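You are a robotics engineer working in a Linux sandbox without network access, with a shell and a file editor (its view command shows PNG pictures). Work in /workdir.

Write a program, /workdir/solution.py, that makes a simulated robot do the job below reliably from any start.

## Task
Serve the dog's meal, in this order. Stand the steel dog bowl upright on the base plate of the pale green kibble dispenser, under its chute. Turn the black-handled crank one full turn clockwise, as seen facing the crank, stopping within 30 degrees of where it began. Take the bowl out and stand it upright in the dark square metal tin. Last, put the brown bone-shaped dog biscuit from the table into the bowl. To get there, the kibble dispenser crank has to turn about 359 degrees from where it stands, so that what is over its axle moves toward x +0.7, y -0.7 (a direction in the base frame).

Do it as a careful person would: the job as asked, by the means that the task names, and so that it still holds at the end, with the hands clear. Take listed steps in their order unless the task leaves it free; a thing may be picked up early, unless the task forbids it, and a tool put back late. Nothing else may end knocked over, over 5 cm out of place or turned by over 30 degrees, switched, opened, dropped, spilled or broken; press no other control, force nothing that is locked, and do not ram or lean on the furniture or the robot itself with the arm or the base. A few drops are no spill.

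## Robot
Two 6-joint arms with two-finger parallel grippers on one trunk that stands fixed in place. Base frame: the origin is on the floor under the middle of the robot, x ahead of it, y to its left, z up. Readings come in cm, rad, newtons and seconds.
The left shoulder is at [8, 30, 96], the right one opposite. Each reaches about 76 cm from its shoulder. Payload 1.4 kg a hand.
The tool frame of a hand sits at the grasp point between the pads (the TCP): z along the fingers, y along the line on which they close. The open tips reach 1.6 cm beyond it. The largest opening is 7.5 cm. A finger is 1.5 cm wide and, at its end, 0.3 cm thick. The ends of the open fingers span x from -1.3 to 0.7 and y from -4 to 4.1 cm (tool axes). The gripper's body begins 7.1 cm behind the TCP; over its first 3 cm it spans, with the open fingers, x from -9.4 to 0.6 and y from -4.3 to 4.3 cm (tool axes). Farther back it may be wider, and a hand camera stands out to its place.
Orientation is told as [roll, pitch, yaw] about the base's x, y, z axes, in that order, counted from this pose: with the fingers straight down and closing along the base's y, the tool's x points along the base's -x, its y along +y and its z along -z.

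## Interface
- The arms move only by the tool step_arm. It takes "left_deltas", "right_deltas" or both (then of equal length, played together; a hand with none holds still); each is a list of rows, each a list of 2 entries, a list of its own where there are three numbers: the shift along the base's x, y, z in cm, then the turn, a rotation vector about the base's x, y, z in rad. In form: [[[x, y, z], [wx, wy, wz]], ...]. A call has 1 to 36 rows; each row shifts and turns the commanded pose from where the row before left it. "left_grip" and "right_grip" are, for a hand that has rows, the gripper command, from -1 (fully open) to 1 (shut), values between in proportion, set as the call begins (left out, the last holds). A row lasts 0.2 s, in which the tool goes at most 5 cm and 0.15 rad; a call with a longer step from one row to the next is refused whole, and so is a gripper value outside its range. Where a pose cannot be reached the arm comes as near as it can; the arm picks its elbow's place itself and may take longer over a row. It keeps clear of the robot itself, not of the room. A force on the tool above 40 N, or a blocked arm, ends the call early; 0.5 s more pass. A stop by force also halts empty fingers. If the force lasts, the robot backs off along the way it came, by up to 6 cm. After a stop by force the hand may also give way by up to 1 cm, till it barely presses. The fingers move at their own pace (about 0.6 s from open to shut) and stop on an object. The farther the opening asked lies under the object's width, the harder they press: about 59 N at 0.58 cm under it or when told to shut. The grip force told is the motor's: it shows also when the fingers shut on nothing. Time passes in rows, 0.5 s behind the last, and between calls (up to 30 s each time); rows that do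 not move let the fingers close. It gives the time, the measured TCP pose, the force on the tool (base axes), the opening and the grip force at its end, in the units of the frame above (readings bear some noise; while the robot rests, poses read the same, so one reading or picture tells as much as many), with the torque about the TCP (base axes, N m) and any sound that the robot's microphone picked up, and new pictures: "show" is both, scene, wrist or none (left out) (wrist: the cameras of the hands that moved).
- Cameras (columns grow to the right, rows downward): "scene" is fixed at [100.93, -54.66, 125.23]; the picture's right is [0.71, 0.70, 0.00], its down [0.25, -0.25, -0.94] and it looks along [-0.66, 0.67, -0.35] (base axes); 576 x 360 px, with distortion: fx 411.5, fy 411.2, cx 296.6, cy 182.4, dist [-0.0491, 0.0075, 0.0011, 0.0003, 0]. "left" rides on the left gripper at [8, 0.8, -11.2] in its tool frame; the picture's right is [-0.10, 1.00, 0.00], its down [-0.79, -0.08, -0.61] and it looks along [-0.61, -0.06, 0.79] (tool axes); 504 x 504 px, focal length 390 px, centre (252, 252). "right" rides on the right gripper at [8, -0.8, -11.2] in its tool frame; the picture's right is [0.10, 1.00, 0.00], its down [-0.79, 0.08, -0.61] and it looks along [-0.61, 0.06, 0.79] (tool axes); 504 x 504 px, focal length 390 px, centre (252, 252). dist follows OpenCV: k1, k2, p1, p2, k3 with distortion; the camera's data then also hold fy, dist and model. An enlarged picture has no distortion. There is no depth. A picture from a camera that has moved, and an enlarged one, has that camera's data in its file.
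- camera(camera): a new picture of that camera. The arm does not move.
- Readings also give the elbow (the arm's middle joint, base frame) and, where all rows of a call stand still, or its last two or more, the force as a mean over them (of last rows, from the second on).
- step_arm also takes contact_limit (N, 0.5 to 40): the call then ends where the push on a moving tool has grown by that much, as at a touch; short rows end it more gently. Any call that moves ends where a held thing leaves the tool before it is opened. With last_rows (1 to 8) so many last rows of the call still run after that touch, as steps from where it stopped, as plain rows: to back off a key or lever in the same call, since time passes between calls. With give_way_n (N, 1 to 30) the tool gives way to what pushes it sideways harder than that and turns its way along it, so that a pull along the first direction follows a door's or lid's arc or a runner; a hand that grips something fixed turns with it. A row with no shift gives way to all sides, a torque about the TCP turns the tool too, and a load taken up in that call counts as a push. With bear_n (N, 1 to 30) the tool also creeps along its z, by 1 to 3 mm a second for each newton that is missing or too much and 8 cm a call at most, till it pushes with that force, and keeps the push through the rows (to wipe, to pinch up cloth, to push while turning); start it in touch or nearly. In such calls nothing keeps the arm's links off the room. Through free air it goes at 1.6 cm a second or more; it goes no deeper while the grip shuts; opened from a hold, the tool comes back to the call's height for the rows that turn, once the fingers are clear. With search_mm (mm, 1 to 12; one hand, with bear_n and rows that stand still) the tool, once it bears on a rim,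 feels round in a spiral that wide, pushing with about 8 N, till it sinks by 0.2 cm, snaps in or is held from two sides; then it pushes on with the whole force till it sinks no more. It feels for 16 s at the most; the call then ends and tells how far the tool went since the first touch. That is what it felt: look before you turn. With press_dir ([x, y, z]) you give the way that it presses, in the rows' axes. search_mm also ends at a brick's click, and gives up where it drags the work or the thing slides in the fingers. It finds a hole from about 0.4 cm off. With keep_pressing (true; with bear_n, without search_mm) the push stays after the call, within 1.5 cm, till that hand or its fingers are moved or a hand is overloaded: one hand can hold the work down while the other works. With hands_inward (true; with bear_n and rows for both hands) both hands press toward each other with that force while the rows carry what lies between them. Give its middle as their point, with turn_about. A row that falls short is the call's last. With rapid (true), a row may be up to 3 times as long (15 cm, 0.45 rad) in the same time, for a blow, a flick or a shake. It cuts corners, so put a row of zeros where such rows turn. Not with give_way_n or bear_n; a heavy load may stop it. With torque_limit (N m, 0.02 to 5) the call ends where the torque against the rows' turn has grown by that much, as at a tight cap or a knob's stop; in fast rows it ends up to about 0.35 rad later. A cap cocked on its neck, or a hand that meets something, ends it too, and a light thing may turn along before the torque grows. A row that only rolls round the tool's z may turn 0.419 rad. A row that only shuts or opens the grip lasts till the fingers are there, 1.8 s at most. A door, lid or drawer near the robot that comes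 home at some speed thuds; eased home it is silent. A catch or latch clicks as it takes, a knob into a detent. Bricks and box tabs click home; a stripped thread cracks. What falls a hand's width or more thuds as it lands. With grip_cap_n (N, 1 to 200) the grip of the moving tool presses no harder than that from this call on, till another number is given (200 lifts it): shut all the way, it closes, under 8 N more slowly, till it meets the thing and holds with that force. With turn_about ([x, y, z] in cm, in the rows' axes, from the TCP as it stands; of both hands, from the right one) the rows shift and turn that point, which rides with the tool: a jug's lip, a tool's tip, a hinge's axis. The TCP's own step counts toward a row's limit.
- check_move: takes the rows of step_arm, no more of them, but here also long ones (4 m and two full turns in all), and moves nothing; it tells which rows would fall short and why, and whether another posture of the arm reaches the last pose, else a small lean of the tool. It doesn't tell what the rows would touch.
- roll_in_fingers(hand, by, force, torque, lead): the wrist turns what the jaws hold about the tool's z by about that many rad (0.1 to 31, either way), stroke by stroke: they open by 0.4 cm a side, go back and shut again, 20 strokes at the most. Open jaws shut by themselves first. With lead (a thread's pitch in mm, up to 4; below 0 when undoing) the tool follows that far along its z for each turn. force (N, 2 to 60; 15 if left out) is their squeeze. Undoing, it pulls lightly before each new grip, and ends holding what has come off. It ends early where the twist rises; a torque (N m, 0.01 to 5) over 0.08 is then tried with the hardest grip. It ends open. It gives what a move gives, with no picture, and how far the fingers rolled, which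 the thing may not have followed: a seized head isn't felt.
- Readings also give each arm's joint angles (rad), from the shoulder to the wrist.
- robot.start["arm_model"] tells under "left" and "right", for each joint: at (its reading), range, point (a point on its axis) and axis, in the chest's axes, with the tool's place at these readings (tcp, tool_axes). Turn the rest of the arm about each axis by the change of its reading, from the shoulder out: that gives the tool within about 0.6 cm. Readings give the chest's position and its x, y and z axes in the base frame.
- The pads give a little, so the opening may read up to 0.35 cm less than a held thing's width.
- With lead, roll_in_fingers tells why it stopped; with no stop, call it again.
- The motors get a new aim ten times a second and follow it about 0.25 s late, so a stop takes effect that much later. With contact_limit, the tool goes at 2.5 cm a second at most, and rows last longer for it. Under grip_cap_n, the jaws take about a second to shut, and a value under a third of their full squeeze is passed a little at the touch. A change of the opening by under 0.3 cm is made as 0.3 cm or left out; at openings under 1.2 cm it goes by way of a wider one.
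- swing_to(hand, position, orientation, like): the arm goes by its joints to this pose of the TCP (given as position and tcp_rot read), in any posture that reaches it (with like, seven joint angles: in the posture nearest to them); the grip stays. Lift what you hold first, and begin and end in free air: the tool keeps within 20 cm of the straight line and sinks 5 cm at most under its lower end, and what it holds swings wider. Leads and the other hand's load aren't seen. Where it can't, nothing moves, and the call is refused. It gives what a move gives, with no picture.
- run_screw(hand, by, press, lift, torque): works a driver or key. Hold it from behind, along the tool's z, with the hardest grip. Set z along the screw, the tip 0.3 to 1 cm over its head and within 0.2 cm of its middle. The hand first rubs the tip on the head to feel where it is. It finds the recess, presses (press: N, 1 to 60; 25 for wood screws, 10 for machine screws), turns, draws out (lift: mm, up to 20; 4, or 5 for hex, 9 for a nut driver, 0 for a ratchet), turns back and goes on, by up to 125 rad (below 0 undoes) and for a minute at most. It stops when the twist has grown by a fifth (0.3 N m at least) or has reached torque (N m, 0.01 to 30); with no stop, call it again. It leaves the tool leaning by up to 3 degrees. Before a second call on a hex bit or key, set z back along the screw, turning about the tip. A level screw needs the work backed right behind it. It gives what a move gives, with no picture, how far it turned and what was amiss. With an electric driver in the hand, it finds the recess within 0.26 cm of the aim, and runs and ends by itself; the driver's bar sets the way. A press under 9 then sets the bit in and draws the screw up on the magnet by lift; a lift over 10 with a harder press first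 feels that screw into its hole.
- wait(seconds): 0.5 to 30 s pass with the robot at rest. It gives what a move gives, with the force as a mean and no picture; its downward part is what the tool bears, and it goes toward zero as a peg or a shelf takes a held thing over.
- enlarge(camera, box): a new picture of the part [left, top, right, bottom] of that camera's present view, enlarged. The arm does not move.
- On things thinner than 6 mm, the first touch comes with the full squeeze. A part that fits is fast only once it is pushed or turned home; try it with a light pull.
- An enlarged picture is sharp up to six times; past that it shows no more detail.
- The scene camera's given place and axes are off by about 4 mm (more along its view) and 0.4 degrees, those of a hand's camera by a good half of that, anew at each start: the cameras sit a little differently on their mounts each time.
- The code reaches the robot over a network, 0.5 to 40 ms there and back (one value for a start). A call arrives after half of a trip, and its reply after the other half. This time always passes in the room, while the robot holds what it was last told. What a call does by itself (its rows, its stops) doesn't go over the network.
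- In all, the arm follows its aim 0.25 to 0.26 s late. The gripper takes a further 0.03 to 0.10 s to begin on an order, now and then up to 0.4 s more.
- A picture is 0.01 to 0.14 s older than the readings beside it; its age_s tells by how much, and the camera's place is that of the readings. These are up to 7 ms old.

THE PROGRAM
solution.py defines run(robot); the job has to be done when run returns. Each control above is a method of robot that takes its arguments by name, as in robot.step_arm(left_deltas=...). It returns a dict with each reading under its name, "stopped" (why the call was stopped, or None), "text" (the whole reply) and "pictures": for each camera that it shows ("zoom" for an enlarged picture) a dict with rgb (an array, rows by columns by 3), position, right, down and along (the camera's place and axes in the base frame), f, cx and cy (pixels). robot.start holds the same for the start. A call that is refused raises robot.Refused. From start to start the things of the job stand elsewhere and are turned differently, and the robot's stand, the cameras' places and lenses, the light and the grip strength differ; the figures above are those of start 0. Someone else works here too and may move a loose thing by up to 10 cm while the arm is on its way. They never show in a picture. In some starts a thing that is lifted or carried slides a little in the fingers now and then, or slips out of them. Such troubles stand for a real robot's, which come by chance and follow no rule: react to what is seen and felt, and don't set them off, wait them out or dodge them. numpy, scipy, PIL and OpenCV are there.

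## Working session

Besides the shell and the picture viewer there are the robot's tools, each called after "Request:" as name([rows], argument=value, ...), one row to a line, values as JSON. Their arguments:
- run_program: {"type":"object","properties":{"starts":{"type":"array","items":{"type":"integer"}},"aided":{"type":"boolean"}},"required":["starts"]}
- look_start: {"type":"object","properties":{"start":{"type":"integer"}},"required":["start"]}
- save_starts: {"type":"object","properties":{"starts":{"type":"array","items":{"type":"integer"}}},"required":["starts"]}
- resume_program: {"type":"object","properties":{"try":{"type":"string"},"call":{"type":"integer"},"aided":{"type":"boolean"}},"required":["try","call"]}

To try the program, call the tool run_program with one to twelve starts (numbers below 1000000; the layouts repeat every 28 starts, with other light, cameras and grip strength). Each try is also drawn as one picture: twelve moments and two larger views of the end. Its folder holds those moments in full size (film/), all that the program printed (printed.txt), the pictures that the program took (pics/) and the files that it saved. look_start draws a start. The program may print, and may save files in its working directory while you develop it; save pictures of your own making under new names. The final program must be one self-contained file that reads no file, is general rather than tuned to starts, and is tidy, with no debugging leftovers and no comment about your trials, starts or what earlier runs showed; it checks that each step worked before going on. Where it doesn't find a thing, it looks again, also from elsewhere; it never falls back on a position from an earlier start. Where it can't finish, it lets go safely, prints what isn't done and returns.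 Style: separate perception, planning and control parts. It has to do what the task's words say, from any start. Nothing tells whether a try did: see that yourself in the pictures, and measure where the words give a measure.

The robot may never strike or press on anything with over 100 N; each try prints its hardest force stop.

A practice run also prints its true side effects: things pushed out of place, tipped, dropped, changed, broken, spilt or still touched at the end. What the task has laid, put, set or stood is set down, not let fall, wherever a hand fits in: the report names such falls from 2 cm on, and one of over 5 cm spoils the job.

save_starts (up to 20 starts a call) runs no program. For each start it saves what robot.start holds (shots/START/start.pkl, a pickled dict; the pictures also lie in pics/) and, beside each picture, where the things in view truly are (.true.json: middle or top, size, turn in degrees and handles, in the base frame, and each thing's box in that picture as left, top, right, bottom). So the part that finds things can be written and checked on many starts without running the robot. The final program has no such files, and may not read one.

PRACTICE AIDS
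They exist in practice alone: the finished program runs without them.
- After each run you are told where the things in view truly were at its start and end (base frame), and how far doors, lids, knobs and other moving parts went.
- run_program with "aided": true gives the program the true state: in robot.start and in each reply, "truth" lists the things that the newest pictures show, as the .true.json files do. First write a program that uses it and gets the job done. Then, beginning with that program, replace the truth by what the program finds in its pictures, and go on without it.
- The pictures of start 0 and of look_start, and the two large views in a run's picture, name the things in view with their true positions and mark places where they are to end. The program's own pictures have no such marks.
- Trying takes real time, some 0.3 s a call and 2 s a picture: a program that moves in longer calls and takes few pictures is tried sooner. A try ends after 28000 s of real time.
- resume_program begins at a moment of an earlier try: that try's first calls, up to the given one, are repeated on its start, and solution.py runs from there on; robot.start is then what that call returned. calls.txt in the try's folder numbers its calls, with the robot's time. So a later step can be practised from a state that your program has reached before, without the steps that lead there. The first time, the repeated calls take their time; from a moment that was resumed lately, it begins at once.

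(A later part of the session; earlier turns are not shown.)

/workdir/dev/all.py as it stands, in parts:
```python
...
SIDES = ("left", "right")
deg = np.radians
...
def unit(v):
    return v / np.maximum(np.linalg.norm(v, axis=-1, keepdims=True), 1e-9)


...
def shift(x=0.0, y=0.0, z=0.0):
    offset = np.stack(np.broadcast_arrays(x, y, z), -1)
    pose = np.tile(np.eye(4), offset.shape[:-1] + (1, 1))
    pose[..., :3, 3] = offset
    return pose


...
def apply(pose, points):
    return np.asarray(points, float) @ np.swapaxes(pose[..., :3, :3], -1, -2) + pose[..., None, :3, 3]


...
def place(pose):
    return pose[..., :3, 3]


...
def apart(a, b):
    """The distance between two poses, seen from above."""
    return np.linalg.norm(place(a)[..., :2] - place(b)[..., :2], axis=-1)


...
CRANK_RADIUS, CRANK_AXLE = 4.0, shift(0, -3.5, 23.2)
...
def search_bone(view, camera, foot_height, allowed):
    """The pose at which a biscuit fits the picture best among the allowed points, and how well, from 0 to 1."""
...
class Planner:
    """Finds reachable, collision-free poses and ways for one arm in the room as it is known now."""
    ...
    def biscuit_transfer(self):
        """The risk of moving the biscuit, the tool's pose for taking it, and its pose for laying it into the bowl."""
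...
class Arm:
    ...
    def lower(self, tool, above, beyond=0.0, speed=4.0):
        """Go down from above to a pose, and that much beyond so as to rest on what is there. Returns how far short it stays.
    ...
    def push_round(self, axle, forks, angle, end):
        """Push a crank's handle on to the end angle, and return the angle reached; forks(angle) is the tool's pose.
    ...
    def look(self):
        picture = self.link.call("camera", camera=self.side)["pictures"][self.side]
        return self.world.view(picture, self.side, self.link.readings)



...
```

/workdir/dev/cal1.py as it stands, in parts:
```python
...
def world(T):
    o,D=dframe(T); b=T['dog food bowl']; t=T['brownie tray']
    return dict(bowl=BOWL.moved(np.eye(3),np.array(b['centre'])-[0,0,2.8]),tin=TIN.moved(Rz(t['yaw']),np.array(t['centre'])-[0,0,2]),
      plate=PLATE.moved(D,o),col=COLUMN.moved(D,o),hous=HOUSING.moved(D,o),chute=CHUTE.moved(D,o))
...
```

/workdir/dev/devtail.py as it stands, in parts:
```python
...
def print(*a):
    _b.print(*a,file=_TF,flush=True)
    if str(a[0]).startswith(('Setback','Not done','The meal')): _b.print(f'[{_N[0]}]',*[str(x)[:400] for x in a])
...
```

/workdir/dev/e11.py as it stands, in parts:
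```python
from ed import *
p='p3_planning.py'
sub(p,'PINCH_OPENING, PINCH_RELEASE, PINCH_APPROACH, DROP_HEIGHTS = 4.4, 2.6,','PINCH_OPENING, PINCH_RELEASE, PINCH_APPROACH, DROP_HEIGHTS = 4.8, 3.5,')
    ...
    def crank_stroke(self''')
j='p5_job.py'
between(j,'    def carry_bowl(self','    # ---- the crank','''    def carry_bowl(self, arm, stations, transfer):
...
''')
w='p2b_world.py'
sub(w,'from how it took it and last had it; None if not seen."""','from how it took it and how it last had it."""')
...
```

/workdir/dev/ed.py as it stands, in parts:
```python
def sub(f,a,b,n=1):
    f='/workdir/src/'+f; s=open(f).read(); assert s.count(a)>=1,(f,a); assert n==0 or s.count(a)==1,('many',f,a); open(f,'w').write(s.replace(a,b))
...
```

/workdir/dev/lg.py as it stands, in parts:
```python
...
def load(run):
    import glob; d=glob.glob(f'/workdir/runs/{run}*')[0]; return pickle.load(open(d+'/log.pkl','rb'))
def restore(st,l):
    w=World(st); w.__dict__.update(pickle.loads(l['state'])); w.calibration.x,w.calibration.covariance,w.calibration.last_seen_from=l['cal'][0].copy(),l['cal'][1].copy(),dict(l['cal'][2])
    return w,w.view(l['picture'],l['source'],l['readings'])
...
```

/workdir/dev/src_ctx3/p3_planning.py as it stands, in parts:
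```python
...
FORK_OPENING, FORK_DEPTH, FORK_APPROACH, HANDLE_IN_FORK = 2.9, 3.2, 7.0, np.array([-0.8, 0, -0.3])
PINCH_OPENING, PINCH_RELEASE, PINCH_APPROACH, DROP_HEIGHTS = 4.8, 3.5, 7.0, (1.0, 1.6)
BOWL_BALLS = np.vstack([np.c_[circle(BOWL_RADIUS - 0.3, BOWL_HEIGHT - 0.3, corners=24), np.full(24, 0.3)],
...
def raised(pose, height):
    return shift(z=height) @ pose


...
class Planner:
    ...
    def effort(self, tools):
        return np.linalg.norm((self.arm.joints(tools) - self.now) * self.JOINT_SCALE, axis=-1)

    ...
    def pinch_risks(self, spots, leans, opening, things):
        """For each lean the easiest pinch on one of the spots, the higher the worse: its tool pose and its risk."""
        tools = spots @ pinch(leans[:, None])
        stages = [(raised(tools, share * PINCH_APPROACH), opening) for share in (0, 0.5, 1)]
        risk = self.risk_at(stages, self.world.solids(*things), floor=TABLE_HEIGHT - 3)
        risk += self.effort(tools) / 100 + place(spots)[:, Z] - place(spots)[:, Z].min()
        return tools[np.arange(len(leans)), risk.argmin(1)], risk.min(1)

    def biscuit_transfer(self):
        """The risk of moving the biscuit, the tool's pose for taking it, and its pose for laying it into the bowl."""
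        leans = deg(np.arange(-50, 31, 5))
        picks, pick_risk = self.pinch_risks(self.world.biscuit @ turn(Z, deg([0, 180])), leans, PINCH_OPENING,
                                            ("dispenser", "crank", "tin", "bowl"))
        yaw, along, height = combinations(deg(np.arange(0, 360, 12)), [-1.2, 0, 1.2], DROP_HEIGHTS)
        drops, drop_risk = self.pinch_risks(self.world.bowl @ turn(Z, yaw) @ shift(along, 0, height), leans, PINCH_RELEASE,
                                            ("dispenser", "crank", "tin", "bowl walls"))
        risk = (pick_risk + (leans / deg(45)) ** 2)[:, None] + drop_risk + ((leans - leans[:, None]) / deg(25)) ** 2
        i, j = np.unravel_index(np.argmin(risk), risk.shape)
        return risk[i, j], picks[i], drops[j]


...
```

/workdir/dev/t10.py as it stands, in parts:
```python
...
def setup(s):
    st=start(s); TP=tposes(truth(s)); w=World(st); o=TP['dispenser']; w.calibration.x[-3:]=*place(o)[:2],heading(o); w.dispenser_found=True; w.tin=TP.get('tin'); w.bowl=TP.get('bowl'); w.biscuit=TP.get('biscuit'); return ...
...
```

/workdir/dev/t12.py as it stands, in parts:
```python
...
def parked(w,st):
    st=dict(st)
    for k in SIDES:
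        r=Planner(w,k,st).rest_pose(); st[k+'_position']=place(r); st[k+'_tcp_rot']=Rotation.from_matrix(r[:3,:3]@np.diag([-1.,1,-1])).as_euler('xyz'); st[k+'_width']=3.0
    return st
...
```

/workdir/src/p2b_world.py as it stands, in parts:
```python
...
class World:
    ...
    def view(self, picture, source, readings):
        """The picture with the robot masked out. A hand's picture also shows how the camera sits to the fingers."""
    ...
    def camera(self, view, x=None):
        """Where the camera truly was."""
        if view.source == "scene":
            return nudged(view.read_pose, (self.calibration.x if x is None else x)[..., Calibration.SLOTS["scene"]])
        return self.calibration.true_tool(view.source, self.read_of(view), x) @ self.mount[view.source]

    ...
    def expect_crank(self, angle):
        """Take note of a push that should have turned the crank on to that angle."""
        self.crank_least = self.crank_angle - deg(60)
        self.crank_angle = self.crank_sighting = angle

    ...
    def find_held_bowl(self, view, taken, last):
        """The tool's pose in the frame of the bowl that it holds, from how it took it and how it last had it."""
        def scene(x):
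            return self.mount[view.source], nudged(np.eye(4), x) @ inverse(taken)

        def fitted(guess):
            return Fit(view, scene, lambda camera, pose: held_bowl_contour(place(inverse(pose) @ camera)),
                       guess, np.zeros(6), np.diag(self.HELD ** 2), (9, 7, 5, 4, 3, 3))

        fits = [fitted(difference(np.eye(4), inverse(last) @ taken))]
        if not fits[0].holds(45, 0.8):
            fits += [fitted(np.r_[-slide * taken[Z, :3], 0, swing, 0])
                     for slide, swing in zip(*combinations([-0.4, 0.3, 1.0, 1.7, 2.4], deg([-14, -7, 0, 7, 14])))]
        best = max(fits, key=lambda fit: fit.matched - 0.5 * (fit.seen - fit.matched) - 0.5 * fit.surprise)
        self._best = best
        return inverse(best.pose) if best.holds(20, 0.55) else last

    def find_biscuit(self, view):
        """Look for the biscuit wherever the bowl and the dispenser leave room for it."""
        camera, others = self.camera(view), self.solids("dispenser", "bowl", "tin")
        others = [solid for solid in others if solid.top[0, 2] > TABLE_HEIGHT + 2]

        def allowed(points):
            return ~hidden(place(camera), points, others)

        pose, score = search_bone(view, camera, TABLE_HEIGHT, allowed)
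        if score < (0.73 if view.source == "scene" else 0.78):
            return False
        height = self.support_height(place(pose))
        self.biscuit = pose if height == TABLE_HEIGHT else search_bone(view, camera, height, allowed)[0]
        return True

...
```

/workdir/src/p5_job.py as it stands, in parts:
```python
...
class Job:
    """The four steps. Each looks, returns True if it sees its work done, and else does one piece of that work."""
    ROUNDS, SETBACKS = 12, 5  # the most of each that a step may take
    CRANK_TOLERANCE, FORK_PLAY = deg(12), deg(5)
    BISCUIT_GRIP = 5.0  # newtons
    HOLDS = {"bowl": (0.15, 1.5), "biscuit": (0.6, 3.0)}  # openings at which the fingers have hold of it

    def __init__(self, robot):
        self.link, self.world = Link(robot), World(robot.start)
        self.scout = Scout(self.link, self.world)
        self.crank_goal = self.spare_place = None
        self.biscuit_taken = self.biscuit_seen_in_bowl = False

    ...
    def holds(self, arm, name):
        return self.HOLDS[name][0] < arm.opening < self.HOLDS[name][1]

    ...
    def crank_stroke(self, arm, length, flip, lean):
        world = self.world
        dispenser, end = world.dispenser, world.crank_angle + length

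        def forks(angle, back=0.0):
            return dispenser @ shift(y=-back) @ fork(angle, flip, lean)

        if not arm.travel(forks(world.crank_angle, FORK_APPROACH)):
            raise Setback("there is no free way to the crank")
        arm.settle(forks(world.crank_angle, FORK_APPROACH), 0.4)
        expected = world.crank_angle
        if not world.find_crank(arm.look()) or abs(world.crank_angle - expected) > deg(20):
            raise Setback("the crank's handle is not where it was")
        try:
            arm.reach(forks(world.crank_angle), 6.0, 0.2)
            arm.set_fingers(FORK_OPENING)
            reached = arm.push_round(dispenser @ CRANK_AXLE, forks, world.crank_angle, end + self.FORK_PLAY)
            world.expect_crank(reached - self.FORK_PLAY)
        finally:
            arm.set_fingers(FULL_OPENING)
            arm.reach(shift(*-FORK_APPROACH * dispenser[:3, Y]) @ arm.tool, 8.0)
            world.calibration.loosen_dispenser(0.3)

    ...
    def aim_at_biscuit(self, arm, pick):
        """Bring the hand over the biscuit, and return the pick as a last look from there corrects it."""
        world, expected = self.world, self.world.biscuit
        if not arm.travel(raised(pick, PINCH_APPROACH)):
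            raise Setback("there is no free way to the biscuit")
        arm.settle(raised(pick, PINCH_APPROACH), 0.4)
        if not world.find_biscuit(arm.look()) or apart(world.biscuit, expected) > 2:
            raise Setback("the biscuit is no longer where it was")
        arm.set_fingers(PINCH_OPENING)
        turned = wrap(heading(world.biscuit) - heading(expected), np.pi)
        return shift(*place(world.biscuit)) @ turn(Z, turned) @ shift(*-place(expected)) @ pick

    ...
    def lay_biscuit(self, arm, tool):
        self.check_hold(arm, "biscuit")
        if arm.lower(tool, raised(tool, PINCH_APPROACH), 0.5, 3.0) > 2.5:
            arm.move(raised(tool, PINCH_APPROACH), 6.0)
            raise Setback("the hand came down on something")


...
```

```bash
cd /workdir; for s in 2 3 7 14 20 25 27 17; do echo "== $s"; grep -E "push_round|find_crank|lower|shut|Setback|biscuit_tr|shows|STOP|cpu|sound|hear" runs/020_start$s/trace.txt | grep -v "inf leans" | cut -c1-95 | sed 's/ F \[.*, / Fz /; s/right find_crank/crank/' | tr '\n' ';' | sed 's/  */ /g'; echo; grep held runs/020_start$s/trace.txt | awk '{for(i=1;i<=NF;i++){if($i=="slide")s=$(i+1); if($i=="true")t=$(i+1)}; printf "%s%s/%s ", ($3=="NOT"?"N":""), s, t}'; echo; done
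```

```text
== 2
[26] lower left short 0.00 off [ 0.06 -0.07 0. ] Fz 1.7];[28] shut -> 0.62;[49] lower left short 0.15 off [ 0.24 -0.15 0.15] Fz -0.2]; [66] crank 4 true 1.2; [70] crank 2 true 1.2;[95] push_round 2 -> 189: 189; [101] crank 178 true 181.2; [104] crank 182 true 181.2;[125] push_round 182 -> 369: 369; [131] crank 374 true 370.6;[148] lower left short -0.00 off [ 0.06 -0.01 -0. ] Fz 0.7];[150] shut -> 0.64;[181] lower left short -0.02 off [ 0.35 -0.1 -0.02] Fz 2.2];[197] biscuit_transfer left 0.7 leans 0 0;[199] biscuit_transfer left 0.7 leans 0 0;[206] lower left short -0.07 off [ 0.08 0.04 -0.07] Fz 5.1];[208] shut -> 2.58;[217] lower left short -0.05 off [ 0.27 0.03 -0.05] Fz 1.9];[222] shows_biscuit_in_bowl True;cpu 87;
-0.1/4 -0.1/1 -0.1/1 -0.1/1 -0.1/1 -0.1/1 -0.1/1 -0.1/3 -0.1/1 -0.1/1 -0.2/1 -0.2/1 -0.1/1 -0.1/1 -0.1/1 -0.2/0 -0.2/1 
== 3
[29] lower right short -0.04 off [-0.04 -0.02 -0.04] Fz 2.8];[31] shut -> 0.43;[52] lower right short 0.16 off [ 0.1 -0.09 0.16] Fz -1.9]; [64] crank 4 true 1.2; [68] crank 0 true 1.2;[92] push_round 0 -> 190: 192; [100] crank 186 true 188.6; [103] crank 189 true 188.6;[124] push_round 189 -> 370: 372; [132] crank 377 true 374.4;[147] lower right short -0.45 off [-0.27 -0.04 -0.45] Fz 2.9];[150] shut -> 0.7;[187] lower right short 0.30 off [0.12 0.19 0.3 ] Fz 1.6];[198] biscuit_transfer left 1.5 leans 20 25;[201] biscuit_transfer left 1.2 leans 20 25;Setback: the biscuit is no longer where it was.;[204] biscuit_transfer left 0.9 leans 20 25;[206] biscuit_transfer left 0.9 leans 20 25;Setback: the biscuit is no longer where it was.;[209] biscuit_transfer left 0.9 leans 20 25;[211] biscuit_transfer left 0.9 leans 20 25;[219] lower left short -0.02 off [-0.01 0.12 -0.02] Fz 2.7];[221] shut -> 2.5;[229] lower left short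 -0.07 off [ 0.39 0.05 -0.07] Fz 3.6];[234] shows_biscuit_in_bowl True;cpu 85;
-0.2/5 -0.1/2 -0.1/1 -0.1/1 -0.1/1 -0.1/1 -0.1/1 -0.1/3 -0.2/4 0.1/1 -0.1/4 0.2/2 -0.2/4 N-0.2/2 -0.1/3 N-0.1/1 0.0/2 
== 7
[32] lower right short -0.02 off [ 0.08 -0.09 -0.02] Fz 2.9];[34] shut -> 0.61;[54] lower right short 0.20 off [0.21 0.1 0.2 ] Fz -0.1]; [65] crank 3 true 1.2; [68] crank -2 true 1.2;[91] push_round -2 -> 188: 185; [99] crank 170 true 178.0; [104] crank 176 true 178.0;[126] push_round 176 -> 368: 370; [133] crank 371 true 368.3;[149] lower right short -0.29 off [ 0.02 -0.17 -0.29] Fz 2.2];[153] shut -> 0.65;[186] lower right short 0.22 off [0.07 0.18 0.22] Fz 1.2];[194] biscuit_transfer left 1.3 leans 5 5;[197] biscuit_transfer left 0.9 leans 15 20;Setback: the biscuit is no longer where it was.;[199] biscuit_transfer left 0.6 leans 10 15;[201] biscuit_transfer left 0.6 leans 10 15;[209] lower left short 0.05 off [-0.01 -0.08 0.05] Fz 3.1];[211] shut -> 2.55;[219] lower left short -0.20 off [ 0.47 -0.01 -0.2 ] Fz 2.8];[224] shows_biscuit_in_bowl True;cpu 54;
-0.1/3 -0.0/1 -0.1/1 -0.0/1 -0.0/1 -0.0/1 -0.0/1 0.1/2 -0.2/2 N-0.2/3 0.1/2 -0.0/1 N-0.0/1 N-0.0/2 0.0/3 -0.1/1 0.1/2 
== 14
[25] lower left short -0.04 off [-0. 0. -0.04] Fz 2.2];[27] shut -> 0.67;[47] lower left short -0.07 off [ 0.14 -0.25 -0.07] Fz 1.2]; [64] crank 7 true 1.2; [67] crank 4 true 1.2;[87] push_round 4 -> 182: 182; [95] crank 172 true 179.6; [101] crank 182 true 179.6;[122] push_round 182 -> 361: 364; [129] crank 363 true 360.3;[141] lower right short 0.03 off [-0. 0.01 0.03] Fz 1.9];[143] shut -> 0.39;[168] lower right short 0.20 off [0.13 0.12 0.2 ] Fz -2.7];[177] biscuit_transfer left 1.0 leans 5 5;[181] biscuit_transfer left 0.8 leans 5 5;[189] lower left short -0.13 off [ 0.06 -0.03 -0.13] Fz 1.7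];[191] shut -> 2.55;[199] lower left short 0.08 off [ 0.29 -0.13 0.08] Fz 1.7];[204] shows_biscuit_in_bowl True;cpu 52;
-0.2/4 -0.2/2 -0.2/1 -0.2/1 -0.2/2 -0.2/1 -0.1/1 -0.2/1 0.2/3 0.2/1 0.2/1 0.2/1 0.2/0 0.2/1 -0.0/1 0.2/1 0.2/1 
== 20
[33] lower right short 0.24 off [0.14 0.08 0.24] Fz 2.9];[36] shut -> 0.53;[56] lower right short -0.03 off [ 0.51 0.09 -0.03] Fz 1.1]; [68] crank 2 true 1.2; [72] crank -1 true 1.2;[94] push_round -1 -> 186: 187; [101] crank 181 true 182.9; [106] crank 184 true 182.9;[127] push_round 184 -> 366: 372; [133] crank 370 true 368.4;[147] lower right short -0.16 off [-0. 0.13 -0.16] Fz 2.5];[151] shut -> 0.63;[180] lower right short 0.54 off [0.5 0.11 0.54] Fz 2.6];[191] biscuit_transfer left 3.8 leans 25 50;[191] biscuit_transfer right 3.5 leans 25 45;[193] biscuit_transfer right 3.5 leans 25 45;[201] lower right short -0.07 off [ 0.08 -0.08 -0.07] Fz 4.3];[203] shut -> 2.53;[211] lower right short 0.07 off [0.21 0.08 0.07] Fz 1.7];[216] shows_biscuit_in_bowl True;cpu 79;
0.0/3 -0.0/1 -0.0/2 0.0/2 0.0/2 0.0/2 -0.0/1 -0.1/3 N-0.1/3 N-0.1/2 -0.9/2 -0.1/0 N-0.1/4 N-0.1/2 N-0.1/2 -0.2/2 
== 25
[42] lower left short -0.09 off [-0.16 -0.01 -0.09] Fz 2.3];[44] shut -> 0.55;[63] lower left short 0.26 off [ 0.41 -0.22 0.26] Fz 1.4]; [79] crank 2 true 1.2; [84] crank 0 true 1.2;[110] push_round 0 -> 187: 187; [116] crank 174 true 177.6; [119] crank 180 true 177.6;[141] push_round 180 -> 367: 370; [147] crank 375 true 373.3;[163] lower left short 0.17 off [-0.05 0.14 0.17] Fz 1.2];[167] shut -> 0.6;[198] lower left short 0.07 off [ 0.38 -0.07 0.07] Fz 1.9];[206] biscuit_transfer left 1.1 leans 10 15;[208] biscuit_transfer left 0.9 leans 15 20;[216] lower left short -0.12 off [-0.02 -0.06 -0.12] Fz 5.1];[218] shut -> 2.58;[226] lower left short 0.26 off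 [0.63 0.03 0.26] Fz 3.9];[231] shows_biscuit_in_bowl True;cpu 54;
-0.1/4 -0.1/2 -0.1/1 -0.1/1 -0.1/1 -0.1/1 0.0/3 -0.2/2 -0.2/2 -0.1/2 -0.1/1 -0.1/1 -0.0/4 -0.0/0 -0.0/0 -0.0/1 
== 27
[20] lower right short -0.25 off [-0.3 -0.11 -0.25] Fz 2.6];[23] shut -> 0.65;[46] lower right short 0.36 off [0.19 0.09 0.36] Fz 2.9]; [59] crank 5 true 1.2; [63] crank 1 true 1.2;[87] push_round 1 -> 190: 193; [94] crank 184 true 189.4; [97] crank 188 true 189.4;[119] push_round 188 -> 370: 381; [127] crank 385 true 381.1;[147] lower left short -0.43 off [-0.23 0.09 -0.43] Fz 3.3];[151] shut -> 0.7;[177] lower left short 0.09 off [ 0.37 -0.01 0.09] Fz 3.6];[192] biscuit_transfer left 1.9 leans 5 20;[194] biscuit_transfer left 1.9 leans 5 20;[202] lower left short -0.04 off [-0.07 -0. -0.04] Fz 3.8];[204] shut -> 2.54;[212] lower left short 0.30 off [0.3 0.09 0.3 ] Fz 4.3];[217] shows_biscuit_in_bowl True;cpu 77;
0.4/5 0.1/1 0.1/2 N0.1/2 0.2/2 N0.2/1 -0.0/1 0.2/2 0.2/2 0.2/3 0.3/3 N0.3/3 0.2/3 0.3/2 0.6/3 N0.6/6 
== 17
[29] lower right short -0.02 off [ 0.1 -0.07 -0.02] Fz 2.8];[31] shut -> 0.49;[51] lower right short 0.19 off [0.27 0.04 0.19] Fz 0.0]; [65] crank 4 true 1.2; [68] crank 3 true 1.2;[93] push_round 3 -> 189: 188; [101] crank 174 true 178.8; [104] crank 175 true 178.8;[126] push_round 175 -> 369: 368; [134] crank 372 true 368.5;[152] lower left short -0.04 off [-0.19 -0.04 -0.04] Fz 2.7];[155] shut -> 0.84;[192] lower left short 0.07 off [0.5 0.11 0.07] Fz 1.9];[200] biscuit_transfer left 1.5 leans 25 35;[202] biscuit_transfer left 1.7 leans 15 35;[210] lower left short -0.00 off [ 0.06 -0.1 -0. ] Fz 4.8];[212] shut -> 2.54;[220] lower left short 0.32 off [0.43 0.01 0.32] Fz 3.5];[225] shows_biscuit_in_bowl True;cpu 48;
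0.2/5 0.1/3 0.0/2 -0.0/2 0.0/2 -0.0/2 N-0.0/2 0.2/2 0.2/3 N0.2/4 0.1/3 0.0/3 0.1/2 0.3/3 0.2/2 0.2/3 0.2/3 0.2/3 
```

```bash
cd /workdir && for s in 3 7; do echo "== $s"; grep -E "biscuit" runs/020_start$s/trace.txt | grep -v "_transfer" | cut -c1-95; done; for s in 7 20 27; do grep held runs/020_start$s/trace.txt | tail -10| cut -c1-130; done; cd dev; python3 lg.py 020_start3 201,204,206,209,211,214 0.8 3
```

```text
== 3
  [196] scene find_biscuit [30.9  6.1 75. ] 72 err [0.8 0.7 0. ] -2
  [198] right find_biscuit [29.4  5.5 75. ] 72 err [-0.7  0.1  0. ] -2
  [201] left find_biscuit [29.9  5.8 75. ] 72 err [-0.2  0.4  0. ] -2
  [204] left find_biscuit -
Setback: the biscuit is no longer where it was.
  [206] left find_biscuit [29.9  5.7 75. ] 72 err [-0.2  0.3  0. ] -2
  [209] left find_biscuit -
Setback: the biscuit is no longer where it was.
  [211] left find_biscuit [29.9  5.7 75. ] 72 err [-0.2  0.3  0. ] -2
  [214] left find_biscuit [30.   6.3 75. ] 72 err [-0.1  0.9  0. ] -2
[234] shows_biscuit_in_bowl True
== 7
  [1] scene find_biscuit [30.9  1.2 75. ] 42 err [-0.4 -1.1  0. ] 1
  [197] left find_biscuit [30.6  2.8 75. ] 42 err [-0.7  0.5  0. ] 1
  [199] left find_biscuit -
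Setback: the biscuit is no longer where it was.
  [201] left find_biscuit [31.1  2.5 75. ] 36 err [-0.2  0.2  0. ] -5
  [204] left find_biscuit [31.1  2.4 75. ] 36 err [-0.2  0.1  0. ] -5
[224] shows_biscuit_in_bowl True
  [155] held  w 0.65 slide 0.1 rot [-1.  1.  1.] 29/31 tilt 4 true 2 [67.8, -4.8, 79.2] err [0.2 0.1 0. ]
  [159] held  w 0.65 slide -0.2 rot [-1. -2.  2.] 22/31 tilt 4 true 2 [66.3, -3.9, 83.2] err [ 0.4 -0.3  0.3]
  [163] held NOT SEEN w 0.65 slide -0.2 rot [-1. -1.  1.] 19/31 tilt 1 true 3 [64.3, -3.5, 82.3] err [ 0.4 -0.3  0.3]
  [166] held  w 0.65 slide 0.1 rot [-1. -0.  1.] 25/32 tilt 2 true 2 [62.0, -1.2, 84.0] err [0.4 0.1 0.1]
  [169] held  w 0.65 slide -0.0 rot [-1.  1.  1.] 21/31 tilt 1 true 1 [59.4, 2.3, 85.1] err [0.3 0.  0.2]
  [172] held NOT SEEN w 0.65 slide -0.0 rot [-0.  3.  3.] 17/25 tilt 1 true 1 [56.7, 5.7, 85.1] err [0.3 0.1 0.3]
  [174] held NOT SEEN w 0.65 slide -0.0 rot [-1. -2.  2.] 19/31 tilt 0 true 2 [54.4, 9.2, 86.3] err [0.4 0.1 0.3]
  [176] held  w 0.65 slide 0.0 rot [-1. -0.  1.] 23/31 tilt 2 true 3 [55.0, 13.0, 87.2] err [0.2 0.3 0.2]
  [179] held  w 0.65 slide -0.1 rot [-1. -2.  2.] 25/31 tilt 1 true 1 [55.6, 15.8, 84.5] err [0.3 0.2 0.3]
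  [181] held  w 0.65 slide 0.1 rot [-1.  0.  1.] 30/31 tilt 2 true 2 [56.4, 19.5, 84.2] err [0.3 0.5 0.2]
  [51] held  w 0.53 slide -0.0 rot [ 0. -1. -1.] 58/66 tilt 1 true 1 [49.4, -26.9, 82.3] err [ 0.4 -0.3 -0. ]
  [153] held  w 0.63 slide -0.1 rot [-1.  1.  1.] 27/32 tilt 5 true 3 [48.9, -26.6, 80.0] err [ 0.3 -0.5 -0.2]
  [156] held NOT SEEN w 0.63 slide -0.1 rot [-0. -0.  1.] 16/30 tilt 1 true 3 [49.3, -22.4, 83.5] err [ 0.3 -0.3 -0.1]
  [158] held NOT SEEN w 0.63 slide -0.1 rot [-1.  0.  2.] 17/29 tilt 0 true 2 [47.1, -17.9, 84.0] err [ 0.3 -0.2 -0.2]
  [160] held  w 0.63 slide -0.9 rot [ 2. -3.  1.] 23/40 tilt 4 true 2 [46.0, -13.3, 85.3] err [-0.8 -0.7  0.7]
  [164] held  w 0.63 slide -0.1 rot [-1.  1.  1.] 28/32 tilt 2 true 0 [50.9, -10.0, 84.6] err [ 0.6 -0.3 -0.2]
  [168] held NOT SEEN w 0.63 slide -0.1 rot [-1.  1.  2.] 17/29 tilt 2 true 4 [53.8, -7.8, 85.9] err [ 0.5 -0.2 -0.1]
  [171] held NOT SEEN w 0.63 slide -0.1 rot [-1.  1.  1.] 18/29 tilt 1 true 2 [57.9, -5.5, 84.8] err [ 0.5 -0.2 -0.1]
  [173] held NOT SEEN w 0.63 slide -0.1 rot [-0.  1.  1.] 18/27 tilt 0 true 2 [61.8, -2.7, 84.6] err [ 0.5 -0.2 -0. ]
  [175] held  w 0.63 slide -0.2 rot [-0.  2.  1.] 25/30 tilt 1 true 2 [65.9, -0.3, 84.5] err [ 0.1 -0.5  0.3]
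  [41] held  w 0.63 slide -0.0 rot [-1. -2.  3.] 21/29 tilt 2 true 1 [72.0, -1.1, 81.8] err [ 0.2 -0.6  0.3]
  [153] held  w 0.7 slide 0.2 rot [ 1.  2. -3.] 24/25 tilt 4 true 2 [71.8, -0.9, 79.2] err [ 0.6  0.4 -0.1]
  [157] held  w 0.7 slide 0.2 rot [ 1.  3. -3.] 22/26 tilt 0 true 2 [69.7, -0.1, 83.4] err [ 0.7  0.4 -0.1]
  [159] held  w 0.7 slide 0.2 rot [ 0.  3. -2.] 20/25 tilt 0 true 3 [66.5, 1.1, 84.6] err [0.7 0.7 0.1]
  [161] held  w 0.7 slide 0.3 rot [ 1.  3. -2.] 20/26 tilt 0 true 3 [63.7, 2.1, 85.8] err [ 0.7  0.5 -0.1]
  [163] held NOT SEEN w 0.7 slide 0.3 rot [ 1.  2. -3.] 19/27 tilt 0 true 3 [63.3, 6.5, 85.7] err [ 0.7  0.5 -0.2]
  [165] held  w 0.7 slide 0.2 rot [ 1.  2. -3.] 20/26 tilt 1 true 3 [63.0, 10.9, 85.5] err [ 0.6  0.5 -0.2]
  [169] held  w 0.7 slide 0.3 rot [ 1.  3. -3.] 22/26 tilt 1 true 2 [62.9, 15.4, 85.3] err [ 0.6  0.5 -0.3]
  [171] held  w 0.7 slide 0.6 rot [-1.  4.  1.] 20/25 tilt 4 true 3 [62.3, 20.1, 85.2] err [ 0.8  1.  -0.1]
  [174] held NOT SEEN w 0.7 slide 0.6 rot [ 1.  2. -2.] 18/26 tilt 1 true 6 [61.8, 24.1, 84.6] err [ 0.7  0.9 -0.2]
```

View /workdir/dev/a.png

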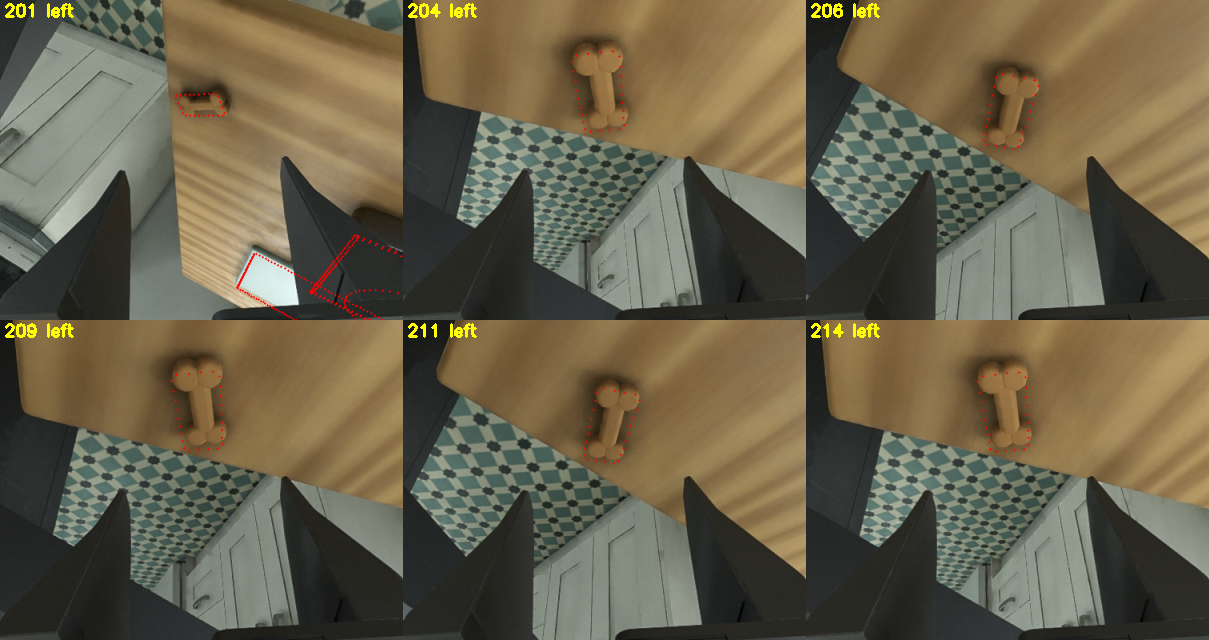

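```bash
cd /workdir/dev && cat t15.py; cat > t20.py <<'E'
from lg import *
import glob
for d in sorted(glob.glob('/workdir/runs/*/log.pkl')):
    run=d.split('/')[-2]
    if not any(run.startswith(a) for a in sys.argv[1:]): continue
    L,st=load(run); o=[]
    for l in L:
        if l['source']=='scene': continue
        w,v=restore(st,l)
        if w.biscuit is None or l['readings'][l['source']+'_width']<7: continue
        c=w.camera(v)
        if np.linalg.norm(place(c)-place(w.biscuit))>36: continue
        b=place(w.biscuit)
        p,s=search_bone(v,c,75,lambda q:np.linalg.norm((q-b)[:,:2],axis=1)<3)
        p2,s2=search_bone(v,c,75,lambda q:np.linalg.norm((q-b)[:,:2],axis=1)>6)
        o.append(f"{l['n']}:{s:.2f}/{s2:.2f}")
    print(run,*o)
E
python3 t20.py 018 019 020
```

```text
from lg import *
import glob,re,time
def cases(pat):
    for d in sorted(glob.glob(f'/workdir/runs/{pat}*')):
        L,st=pickle.load(open(d+'/log.pkl','rb')); prev=None
        for l in L:
            if l['source']=='scene': continue
            wd=l['readings'][l['source']+'_width']
            if 2.8<wd<3.2: prev=l
            if wd<1.5 and prev is not None: yield d.split('/')[-1],st,prev,l
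def nominal(st,prev):
    w,v=restore(st,prev); tool=w.calibration.true_tool(v.source,read_tool(prev['readings'],v.source)); g=inverse(shift(*place(w.bowl)))@tool
    lean,flip,b=combinations(deg(np.arange(-60,1,5)),[-1,1],deg(np.arange(0,360,1))); A=rim_grip(b,lean,flip,RIM_DEPTH-RIM_APPROACH)
    i=np.argmin(np.abs(A[:,:3,:3]-g[:3,:3]).sum((1,2))); return rim_grip(b[i],lean[i],flip[i]),np.degrees(lean[i])
if __name__=='__main__':
  ims=[];names=[]; last=None; pp=None
  for name,st,prev,l in cases(sys.argv[1]):
    g,lean=nominal(st,prev); w,v=restore(st,l); t=time.time()
    if prev is not pp: last=g
    pp=prev; r=w.find_held_bowl(v,g,last); f=w._best; last=last if r is None else r
    tool=w.calibration.true_tool(v.source,read_tool(l['readings'],v.source)); p=tool@f.pose; b=l['truth']['dog food bowl']
    print(name,l['n'],f'lean {lean:.0f}','OK ' if r is not None else 'NO ',f.matched,f.seen,f'{f.surprise:.0f}',f.x[:3].round(1),np.degrees(f.x[3:]).round(),'err',(apply(p,[(0,0,2.8)])[0]-b['centre']).round(1),f"tilt {np.degrees(tilt(p)):.0f} true {b.get('tilt')} {time.time()-t:.1f}s")
    im=v.rgb.copy()
    for q in v.project(f.camera,apply(f.pose,held_bowl_contour(place(inverse(f.pose)@f.camera))[:,0])): cv2.circle(im,(int(q[0]),int(q[1])),2,(255,0,0),-1)
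    ims.append(im[:380]); names.append(f"{name[9:]} {l['n']}")
  mont(ims[:20],5,'a.png',names,0.6)
018_start0 197:0.90/0.46 199:0.90/0.47 202:0.91/0.47
019_start1 243:0.86/0.59 245:0.87/0.59 248:0.81/0.47
020_start14 10:0.00/0.72 181:0.90/0.54 184:0.87/0.60
020_start17 11:0.00/0.53 101:0.00/0.45 134:0.00/0.44 137:0.00/0.54 139:0.00/0.57 202:0.84/0.49 205:0.88/0.53
020_start2 191:0.86/0.53 193:0.85/0.53 196:0.92/0.52
020_start20 191:0.86/0.53 193:0.85/0.53 196:0.92/0.52
020_start25 7:0.00/0.49 9:0.91/0.56 11:0.00/0.36 16:0.00/0.73 31:0.00/0.51 150:0.00/0.53 152:0.00/0.41 208:0.90/0.59 211:0.83/0.44
020_start27 192:0.90/0.57 194:0.90/0.59 197:0.91/0.48
020_start3 198:0.88/0.51 201:0.87/0.68 204:0.77/0.51 206:0.82/0.52 209:0.78/0.53 211:0.82/0.52 214:0.79/0.53
020_start7 6:0.00/0.54 9:0.00/0.53 11:0.00/0.57 99:0.00/0.44 197:0.84/0.54 199:0.78/0.52 201:0.80/0.48 204:0.80/0.55
```

```bash
cd /workdir/dev && sed -i "s#glob.glob(f'/workdir/runs/{run}\*')\[0\]#sorted(glob.glob(f'/workdir/runs/{run}*'))[0]#" lg.py && python3 t15.py 020_start20 | cut -c1-140
```

```text
020_start20 38 lean -20 OK  58 67 1 [-0.3  0.2  0.1] [ 0. -1. -1.] err [ 0.3 -0.1 -0. ] tilt 2 true 3 0.0s
020_start20 41 lean -20 OK  49 67 1 [-0.3  0.1  0. ] [ 0. -1. -1.] err [ 0.3 -0.2 -0. ] tilt 0 true 1 0.4s
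020_start20 43 lean -20 OK  48 67 1 [-0.3  0.1  0. ] [ 0. -1. -1.] err [ 0.3 -0.1 -0.1] tilt 0 true 2 0.5s
020_start20 45 lean -20 OK  44 67 1 [-0.3  0.1  0.1] [ 0. -1. -1.] err [ 0.3 -0.2 -0.1] tilt 0 true 2 0.4s
020_start20 47 lean -20 OK  49 66 1 [-0.3  0.2  0.1] [ 0. -1. -1.] err [ 0.4 -0.2 -0.1] tilt 0 true 2 0.4s
020_start20 49 lean -20 OK  61 67 1 [-0.3  0.2  0.1] [ 0. -1. -1.] err [ 0.4 -0.3 -0.1] tilt 0 true 2 0.0s
020_start20 51 lean -20 OK  58 67 0 [-0.3  0.1  0. ] [ 0. -1. -1.] err [ 0.4 -0.4 -0. ] tilt 1 true 1 0.0s
020_start20 153 lean -50 OK  27 32 1 [-0.3  0.1  0.1] [-1.  1.  1.] err [ 0.3 -0.5 -0.2] tilt 5 true 3 0.3s
020_start20 156 lean -50 OK  16 30 0 [-0.2  0.1 -0.1] [-0. -0.  1.] err [ 0.1 -0.4 -0. ] tilt 3 true 3 0.3s
020_start20 158 lean -50 OK  17 29 1 [-0.3  0.1 -0.2] [-1.  0.  2.] err [ 0.  -0.3 -0. ] tilt 1 true 2 0.3s
020_start20 160 lean -50 OK  23 40 2 [-0.1  0.2 -1.3] [ 2. -3.  1.] err [-0.9 -0.7  0.7] tilt 5 true 2 0.4s
020_start20 164 lean -50 OK  28 32 1 [-0.3  0.1  0.3] [-1.  1.  1.] err [ 0.5 -0.3 -0.2] tilt 2 true 0 0.4s
020_start20 168 lean -50 OK  17 29 1 [-0.   0.1 -0.1] [-1.  1.  2.] err [ 0.  -0.5 -0.2] tilt 2 true 4 0.4s
020_start20 171 lean -50 OK  18 29 1 [-0.3  0.1 -0. ] [-1.  1.  1.] err [ 0.1 -0.4  0.1] tilt 0 true 2 0.4s
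020_start20 173 lean -50 OK  18 27 0 [-0.2  0.1 -0.3] [-0.  1.  1.] err [-0.  -0.6  0.2] tilt 1 true 2 0.4s
020_start20 175 lean -50 OK  25 30 0 [-0.2  0.1 -0.1] [-0.  2.  1.] err [ 0.  -0.5  0.3] tilt 1 true 2 0.5s
```

View /workdir/dev/a.png

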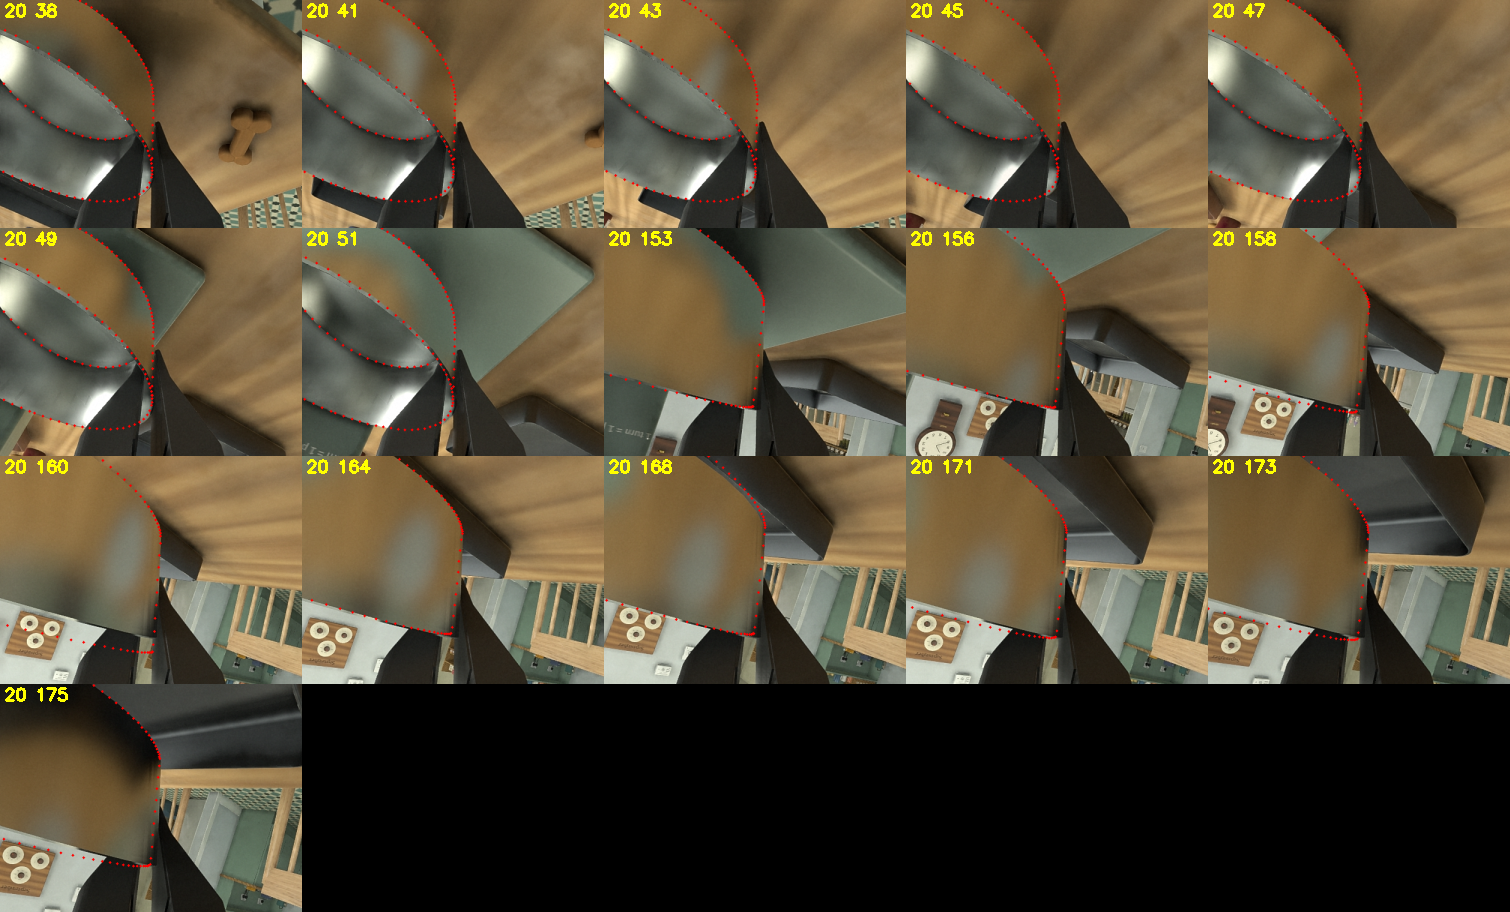

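```bash
cd /workdir/dev && cat t12.py | head -40; python3 - <<'E'
from ed import *
sub('p2b_world.py','''        best = max(fits, key=lambda fit: fit.matched - 0.5 * (fit.seen - fit.matched) - 0.5 * fit.surprise)
''','''        best = max(fits, key=lambda fit: fit.matched - 0.5 * (fit.seen - fit.matched + fit.surprise) + 4 * (fit is fits[0]))
''')
sub('p2b_world.py','best.holds(20, 0.55) else last','best.holds(14, 0.5) else last')
sub('p2b_world.py','def find_biscuit(self, view):','def find_biscuit(self, view, least=0.78):')
sub('p2b_world.py','(0.73 if view.source == "scene" else 0.78)','least - 0.05 * (view.source == "scene")')
sub('p5_job.py','''        if not world.find_biscuit(arm.look()) or apart(world.biscuit, expected) > 2:
''','''        if not world.find_biscuit(arm.look(), least=0.68) or apart(world.biscuit, expected) > 2:
''')
sub('p5_job.py','''    CRANK_TOLERANCE, FORK_PLAY = deg(12), deg(5)
''','''    CRANK_TOLERANCE = deg(15)
''')
sub('p5_job.py','''            reached = arm.push_round(dispenser @ CRANK_AXLE, forks, world.crank_angle, end + self.FORK_PLAY)
            world.expect_crank(reached - self.FORK_PLAY)
''','''            world.expect_crank(arm.push_round(dispenser @ CRANK_AXLE, forks, world.crank_angle, end))
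''')
sub('p3_planning.py','(1.0, 1.6)','(0.7, 1.15, 1.6)')
sub('p3_planning.py','[-1.2, 0, 1.2], DROP_HEIGHTS','[-2.2, -1.1, 0, 1.1], DROP_HEIGHTS')
sub('p3_planning.py','risk += self.effort(tools) / 100 + place(spots)[:, Z] - place(spots)[:, Z].min()','risk += self.effort(tools) / 100 + 1.5 * (place(spots)[:, Z] - place(spots)[:, Z].min())')
E
```

```text
from t10 import *
import sys,time
def d(t): 
    z=t.grip[:3,2]; return f"{t.side[0]} risk {t.risk:.1f} lean {np.degrees(np.arccos(-z[2])):.0f} brg {np.degrees(np.arctan2(t.grip[1,3],t.grip[0,3]))%360:.0f} sw {np.degrees(heading(t.goal)):.0f}"
def parked(w,st):
    st=dict(st)
    for k in SIDES:
        r=Planner(w,k,st).rest_pose(); st[k+'_position']=place(r); st[k+'_tcp_rot']=Rotation.from_matrix(r[:3,:3]@np.diag([-1.,1,-1])).as_euler('xyz'); st[k+'_width']=3.0
    return st
if __name__=='__main__':
  for s in map(int,sys.argv[1:]):
    st,w,o=setup(s); w.bowl=shift(*place(w.bowl)); home=w.bowl; st=parked(w,st); out=[]; t0=time.time(); use='left'
    for seat in (UNDER_CHUTE,IN_TIN):
        for _ in range(3):
            P={k:Planner(w,k,st) for k in SIDES}
            T,direct=plan_bowl_move(w,P.values(),seat,home,use)
            if not T: out.append('NONE'); break
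            for i,t in enumerate(T):
                c=P[t.side].carry_way(w.bowl,t.goal,t.grip); f=c is not None and P[t.side].free_way(w.bowl@t.approach)
                if f: break
            out.append(d(t)+(f' (#{i})' if i else '')+('' if f else ' NOWAY')+('' if direct else ' SPOT')+f' n{0 if c is None else len(c)}'); w.bowl=shift(*place(t.goal)); use=t.side
            if direct: break
        use='right'
    r=[Planner(w,k,st).biscuit_transfer() for k in SIDES]
    print(s,' | '.join(out),'| bis',[f'{x[0]:.1f}/{np.degrees(np.arccos(-x[1][2,2])):.0f}/{np.degrees(np.arccos(-x[2][2,2])):.0f}' for x in r],f'{time.time()-t0:.0f}s',flush=True)
```

```bash
cd /workdir/dev && cat > t21.py <<'E'
from t12 import *
for s in range(28):
    st,w,o=setup(s); st=parked(w,st); w.bowl=shift(*place(w.tin)[:2]+(0.8,0),75.4)
    r=[Planner(w,k,st).biscuit_transfer() for k in SIDES]; x=min(r,key=lambda x:x[0])
    tip=apply(x[2],[(-0.3,0,1.6)])[0]; loc=tip-place(w.bowl); ax=x[2][:3,0]*(1,1,0)
    print(s,f'risk {x[0]:.1f} leans {np.degrees(np.arccos(-x[1][2,2])):.0f}/{np.degrees(np.arccos(-x[2][2,2])):.0f} tip z {loc[2]:.1f} fwd {loc@unit(ax):.1f}',end=' | ' if s%2==0 else '\n')
E
python3 t21.py
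```

```text
0 risk 1.1 leans 5/0 tip z 0.7 fwd 1.1 | 1 risk 1.9 leans 20/25 tip z 1.1 fwd 0.0
2 risk 1.0 leans 10/10 tip z 0.9 fwd 2.2 | 3 risk 1.5 leans 20/25 tip z 1.1 fwd 1.1
4 risk 1.1 leans 5/5 tip z 0.8 fwd 1.1 | 5 risk 1.3 leans 5/5 tip z 0.8 fwd 1.1
6 risk 1.9 leans 10/5 tip z 0.8 fwd 1.1 | 7 risk 1.3 leans 5/10 tip z 0.9 fwd 2.2
8 risk 1.0 leans 10/10 tip z 0.9 fwd 2.2 | 9 risk 1.0 leans 5/10 tip z 0.9 fwd 2.2
10 risk 1.3 leans 15/20 tip z 1.0 fwd 1.1 | 11 risk 1.6 leans 25/25 tip z 1.1 fwd 0.0
12 risk 1.4 leans 25/30 tip z 1.2 fwd 0.0 | 13 risk 1.6 leans 25/30 tip z 1.2 fwd 0.0
14 risk 1.0 leans 0/0 tip z 0.7 fwd 1.1 | 15 risk 1.5 leans 5/10 tip z 0.9 fwd 2.2
16 risk 2.9 leans 40/50 tip z 1.5 fwd -1.1 | 17 risk 1.9 leans 15/35 tip z 1.3 fwd -1.1
18 risk 1.2 leans 10/15 tip z 1.0 fwd 2.2 | 19 risk 1.1 leans 10/10 tip z 0.9 fwd 2.2
20 risk 3.2 leans 25/50 tip z 1.5 fwd -1.1 | 21 risk 1.2 leans 15/20 tip z 1.0 fwd 1.1
22 risk 1.2 leans 10/10 tip z 0.9 fwd 2.2 | 23 risk 1.1 leans 10/10 tip z 0.9 fwd 2.2
24 risk 1.2 leans 10/15 tip z 1.0 fwd 2.2 | 25 risk 1.2 leans 10/10 tip z 0.9 fwd 2.2
26 risk 2.3 leans 5/20 tip z 1.0 fwd 1.1 | 27 risk 2.4 leans 5/20 tip z 1.0 fwd 2.2
```

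```bash
cd /workdir/dev && python3 - <<'E'
from ed import *
sub('p3_planning.py','(0.7, 1.15, 1.6)','(0.8, 1.5)')
sub('p5_job.py','arm.lower(tool, raised(tool, PINCH_APPROACH), 0.5, 3.0)','arm.lower(tool, raised(tool, PINCH_APPROACH), 0.2, 3.0)')
E
cat > summ.sh <<'E'
#!/bin/bash
cd /workdir; for d in runs/$1_start*; do echo "== $d"; grep -E "push_round|lower|shut|Setback|STOP|cpu|sound|hear|SPOT|shows" $d/trace.txt | sed -E 's/ off \[[^]]*\]//; s/ F \[.*, (.*)\]/ F\1/; s/push_round/P/; s/lower (.)[a-z]* short/L\1/; s/^ *\[[0-9]+\] (L|P|shut|shows)/\1/; s/shows_biscuit_in_bowl/in/' | cut -c1-110| tr '\n' ';' | sed 's/  */ /g'; echo; grep held $d/trace.txt | awk '{for(i=1;i<=NF;i++){if($i=="slide")s=$(i+1); if($i=="true")t=$(i+1)}; if($3=="NOT"||s>0.5||s<-0.5||t>6) printf "%s%s%s/%s ", $1,($3=="NOT"?"N":""), s, t}'; echo; done
E
chmod +x summ.sh; cd ..; dev/mk.sh none.py
```

```text
(no output)
```

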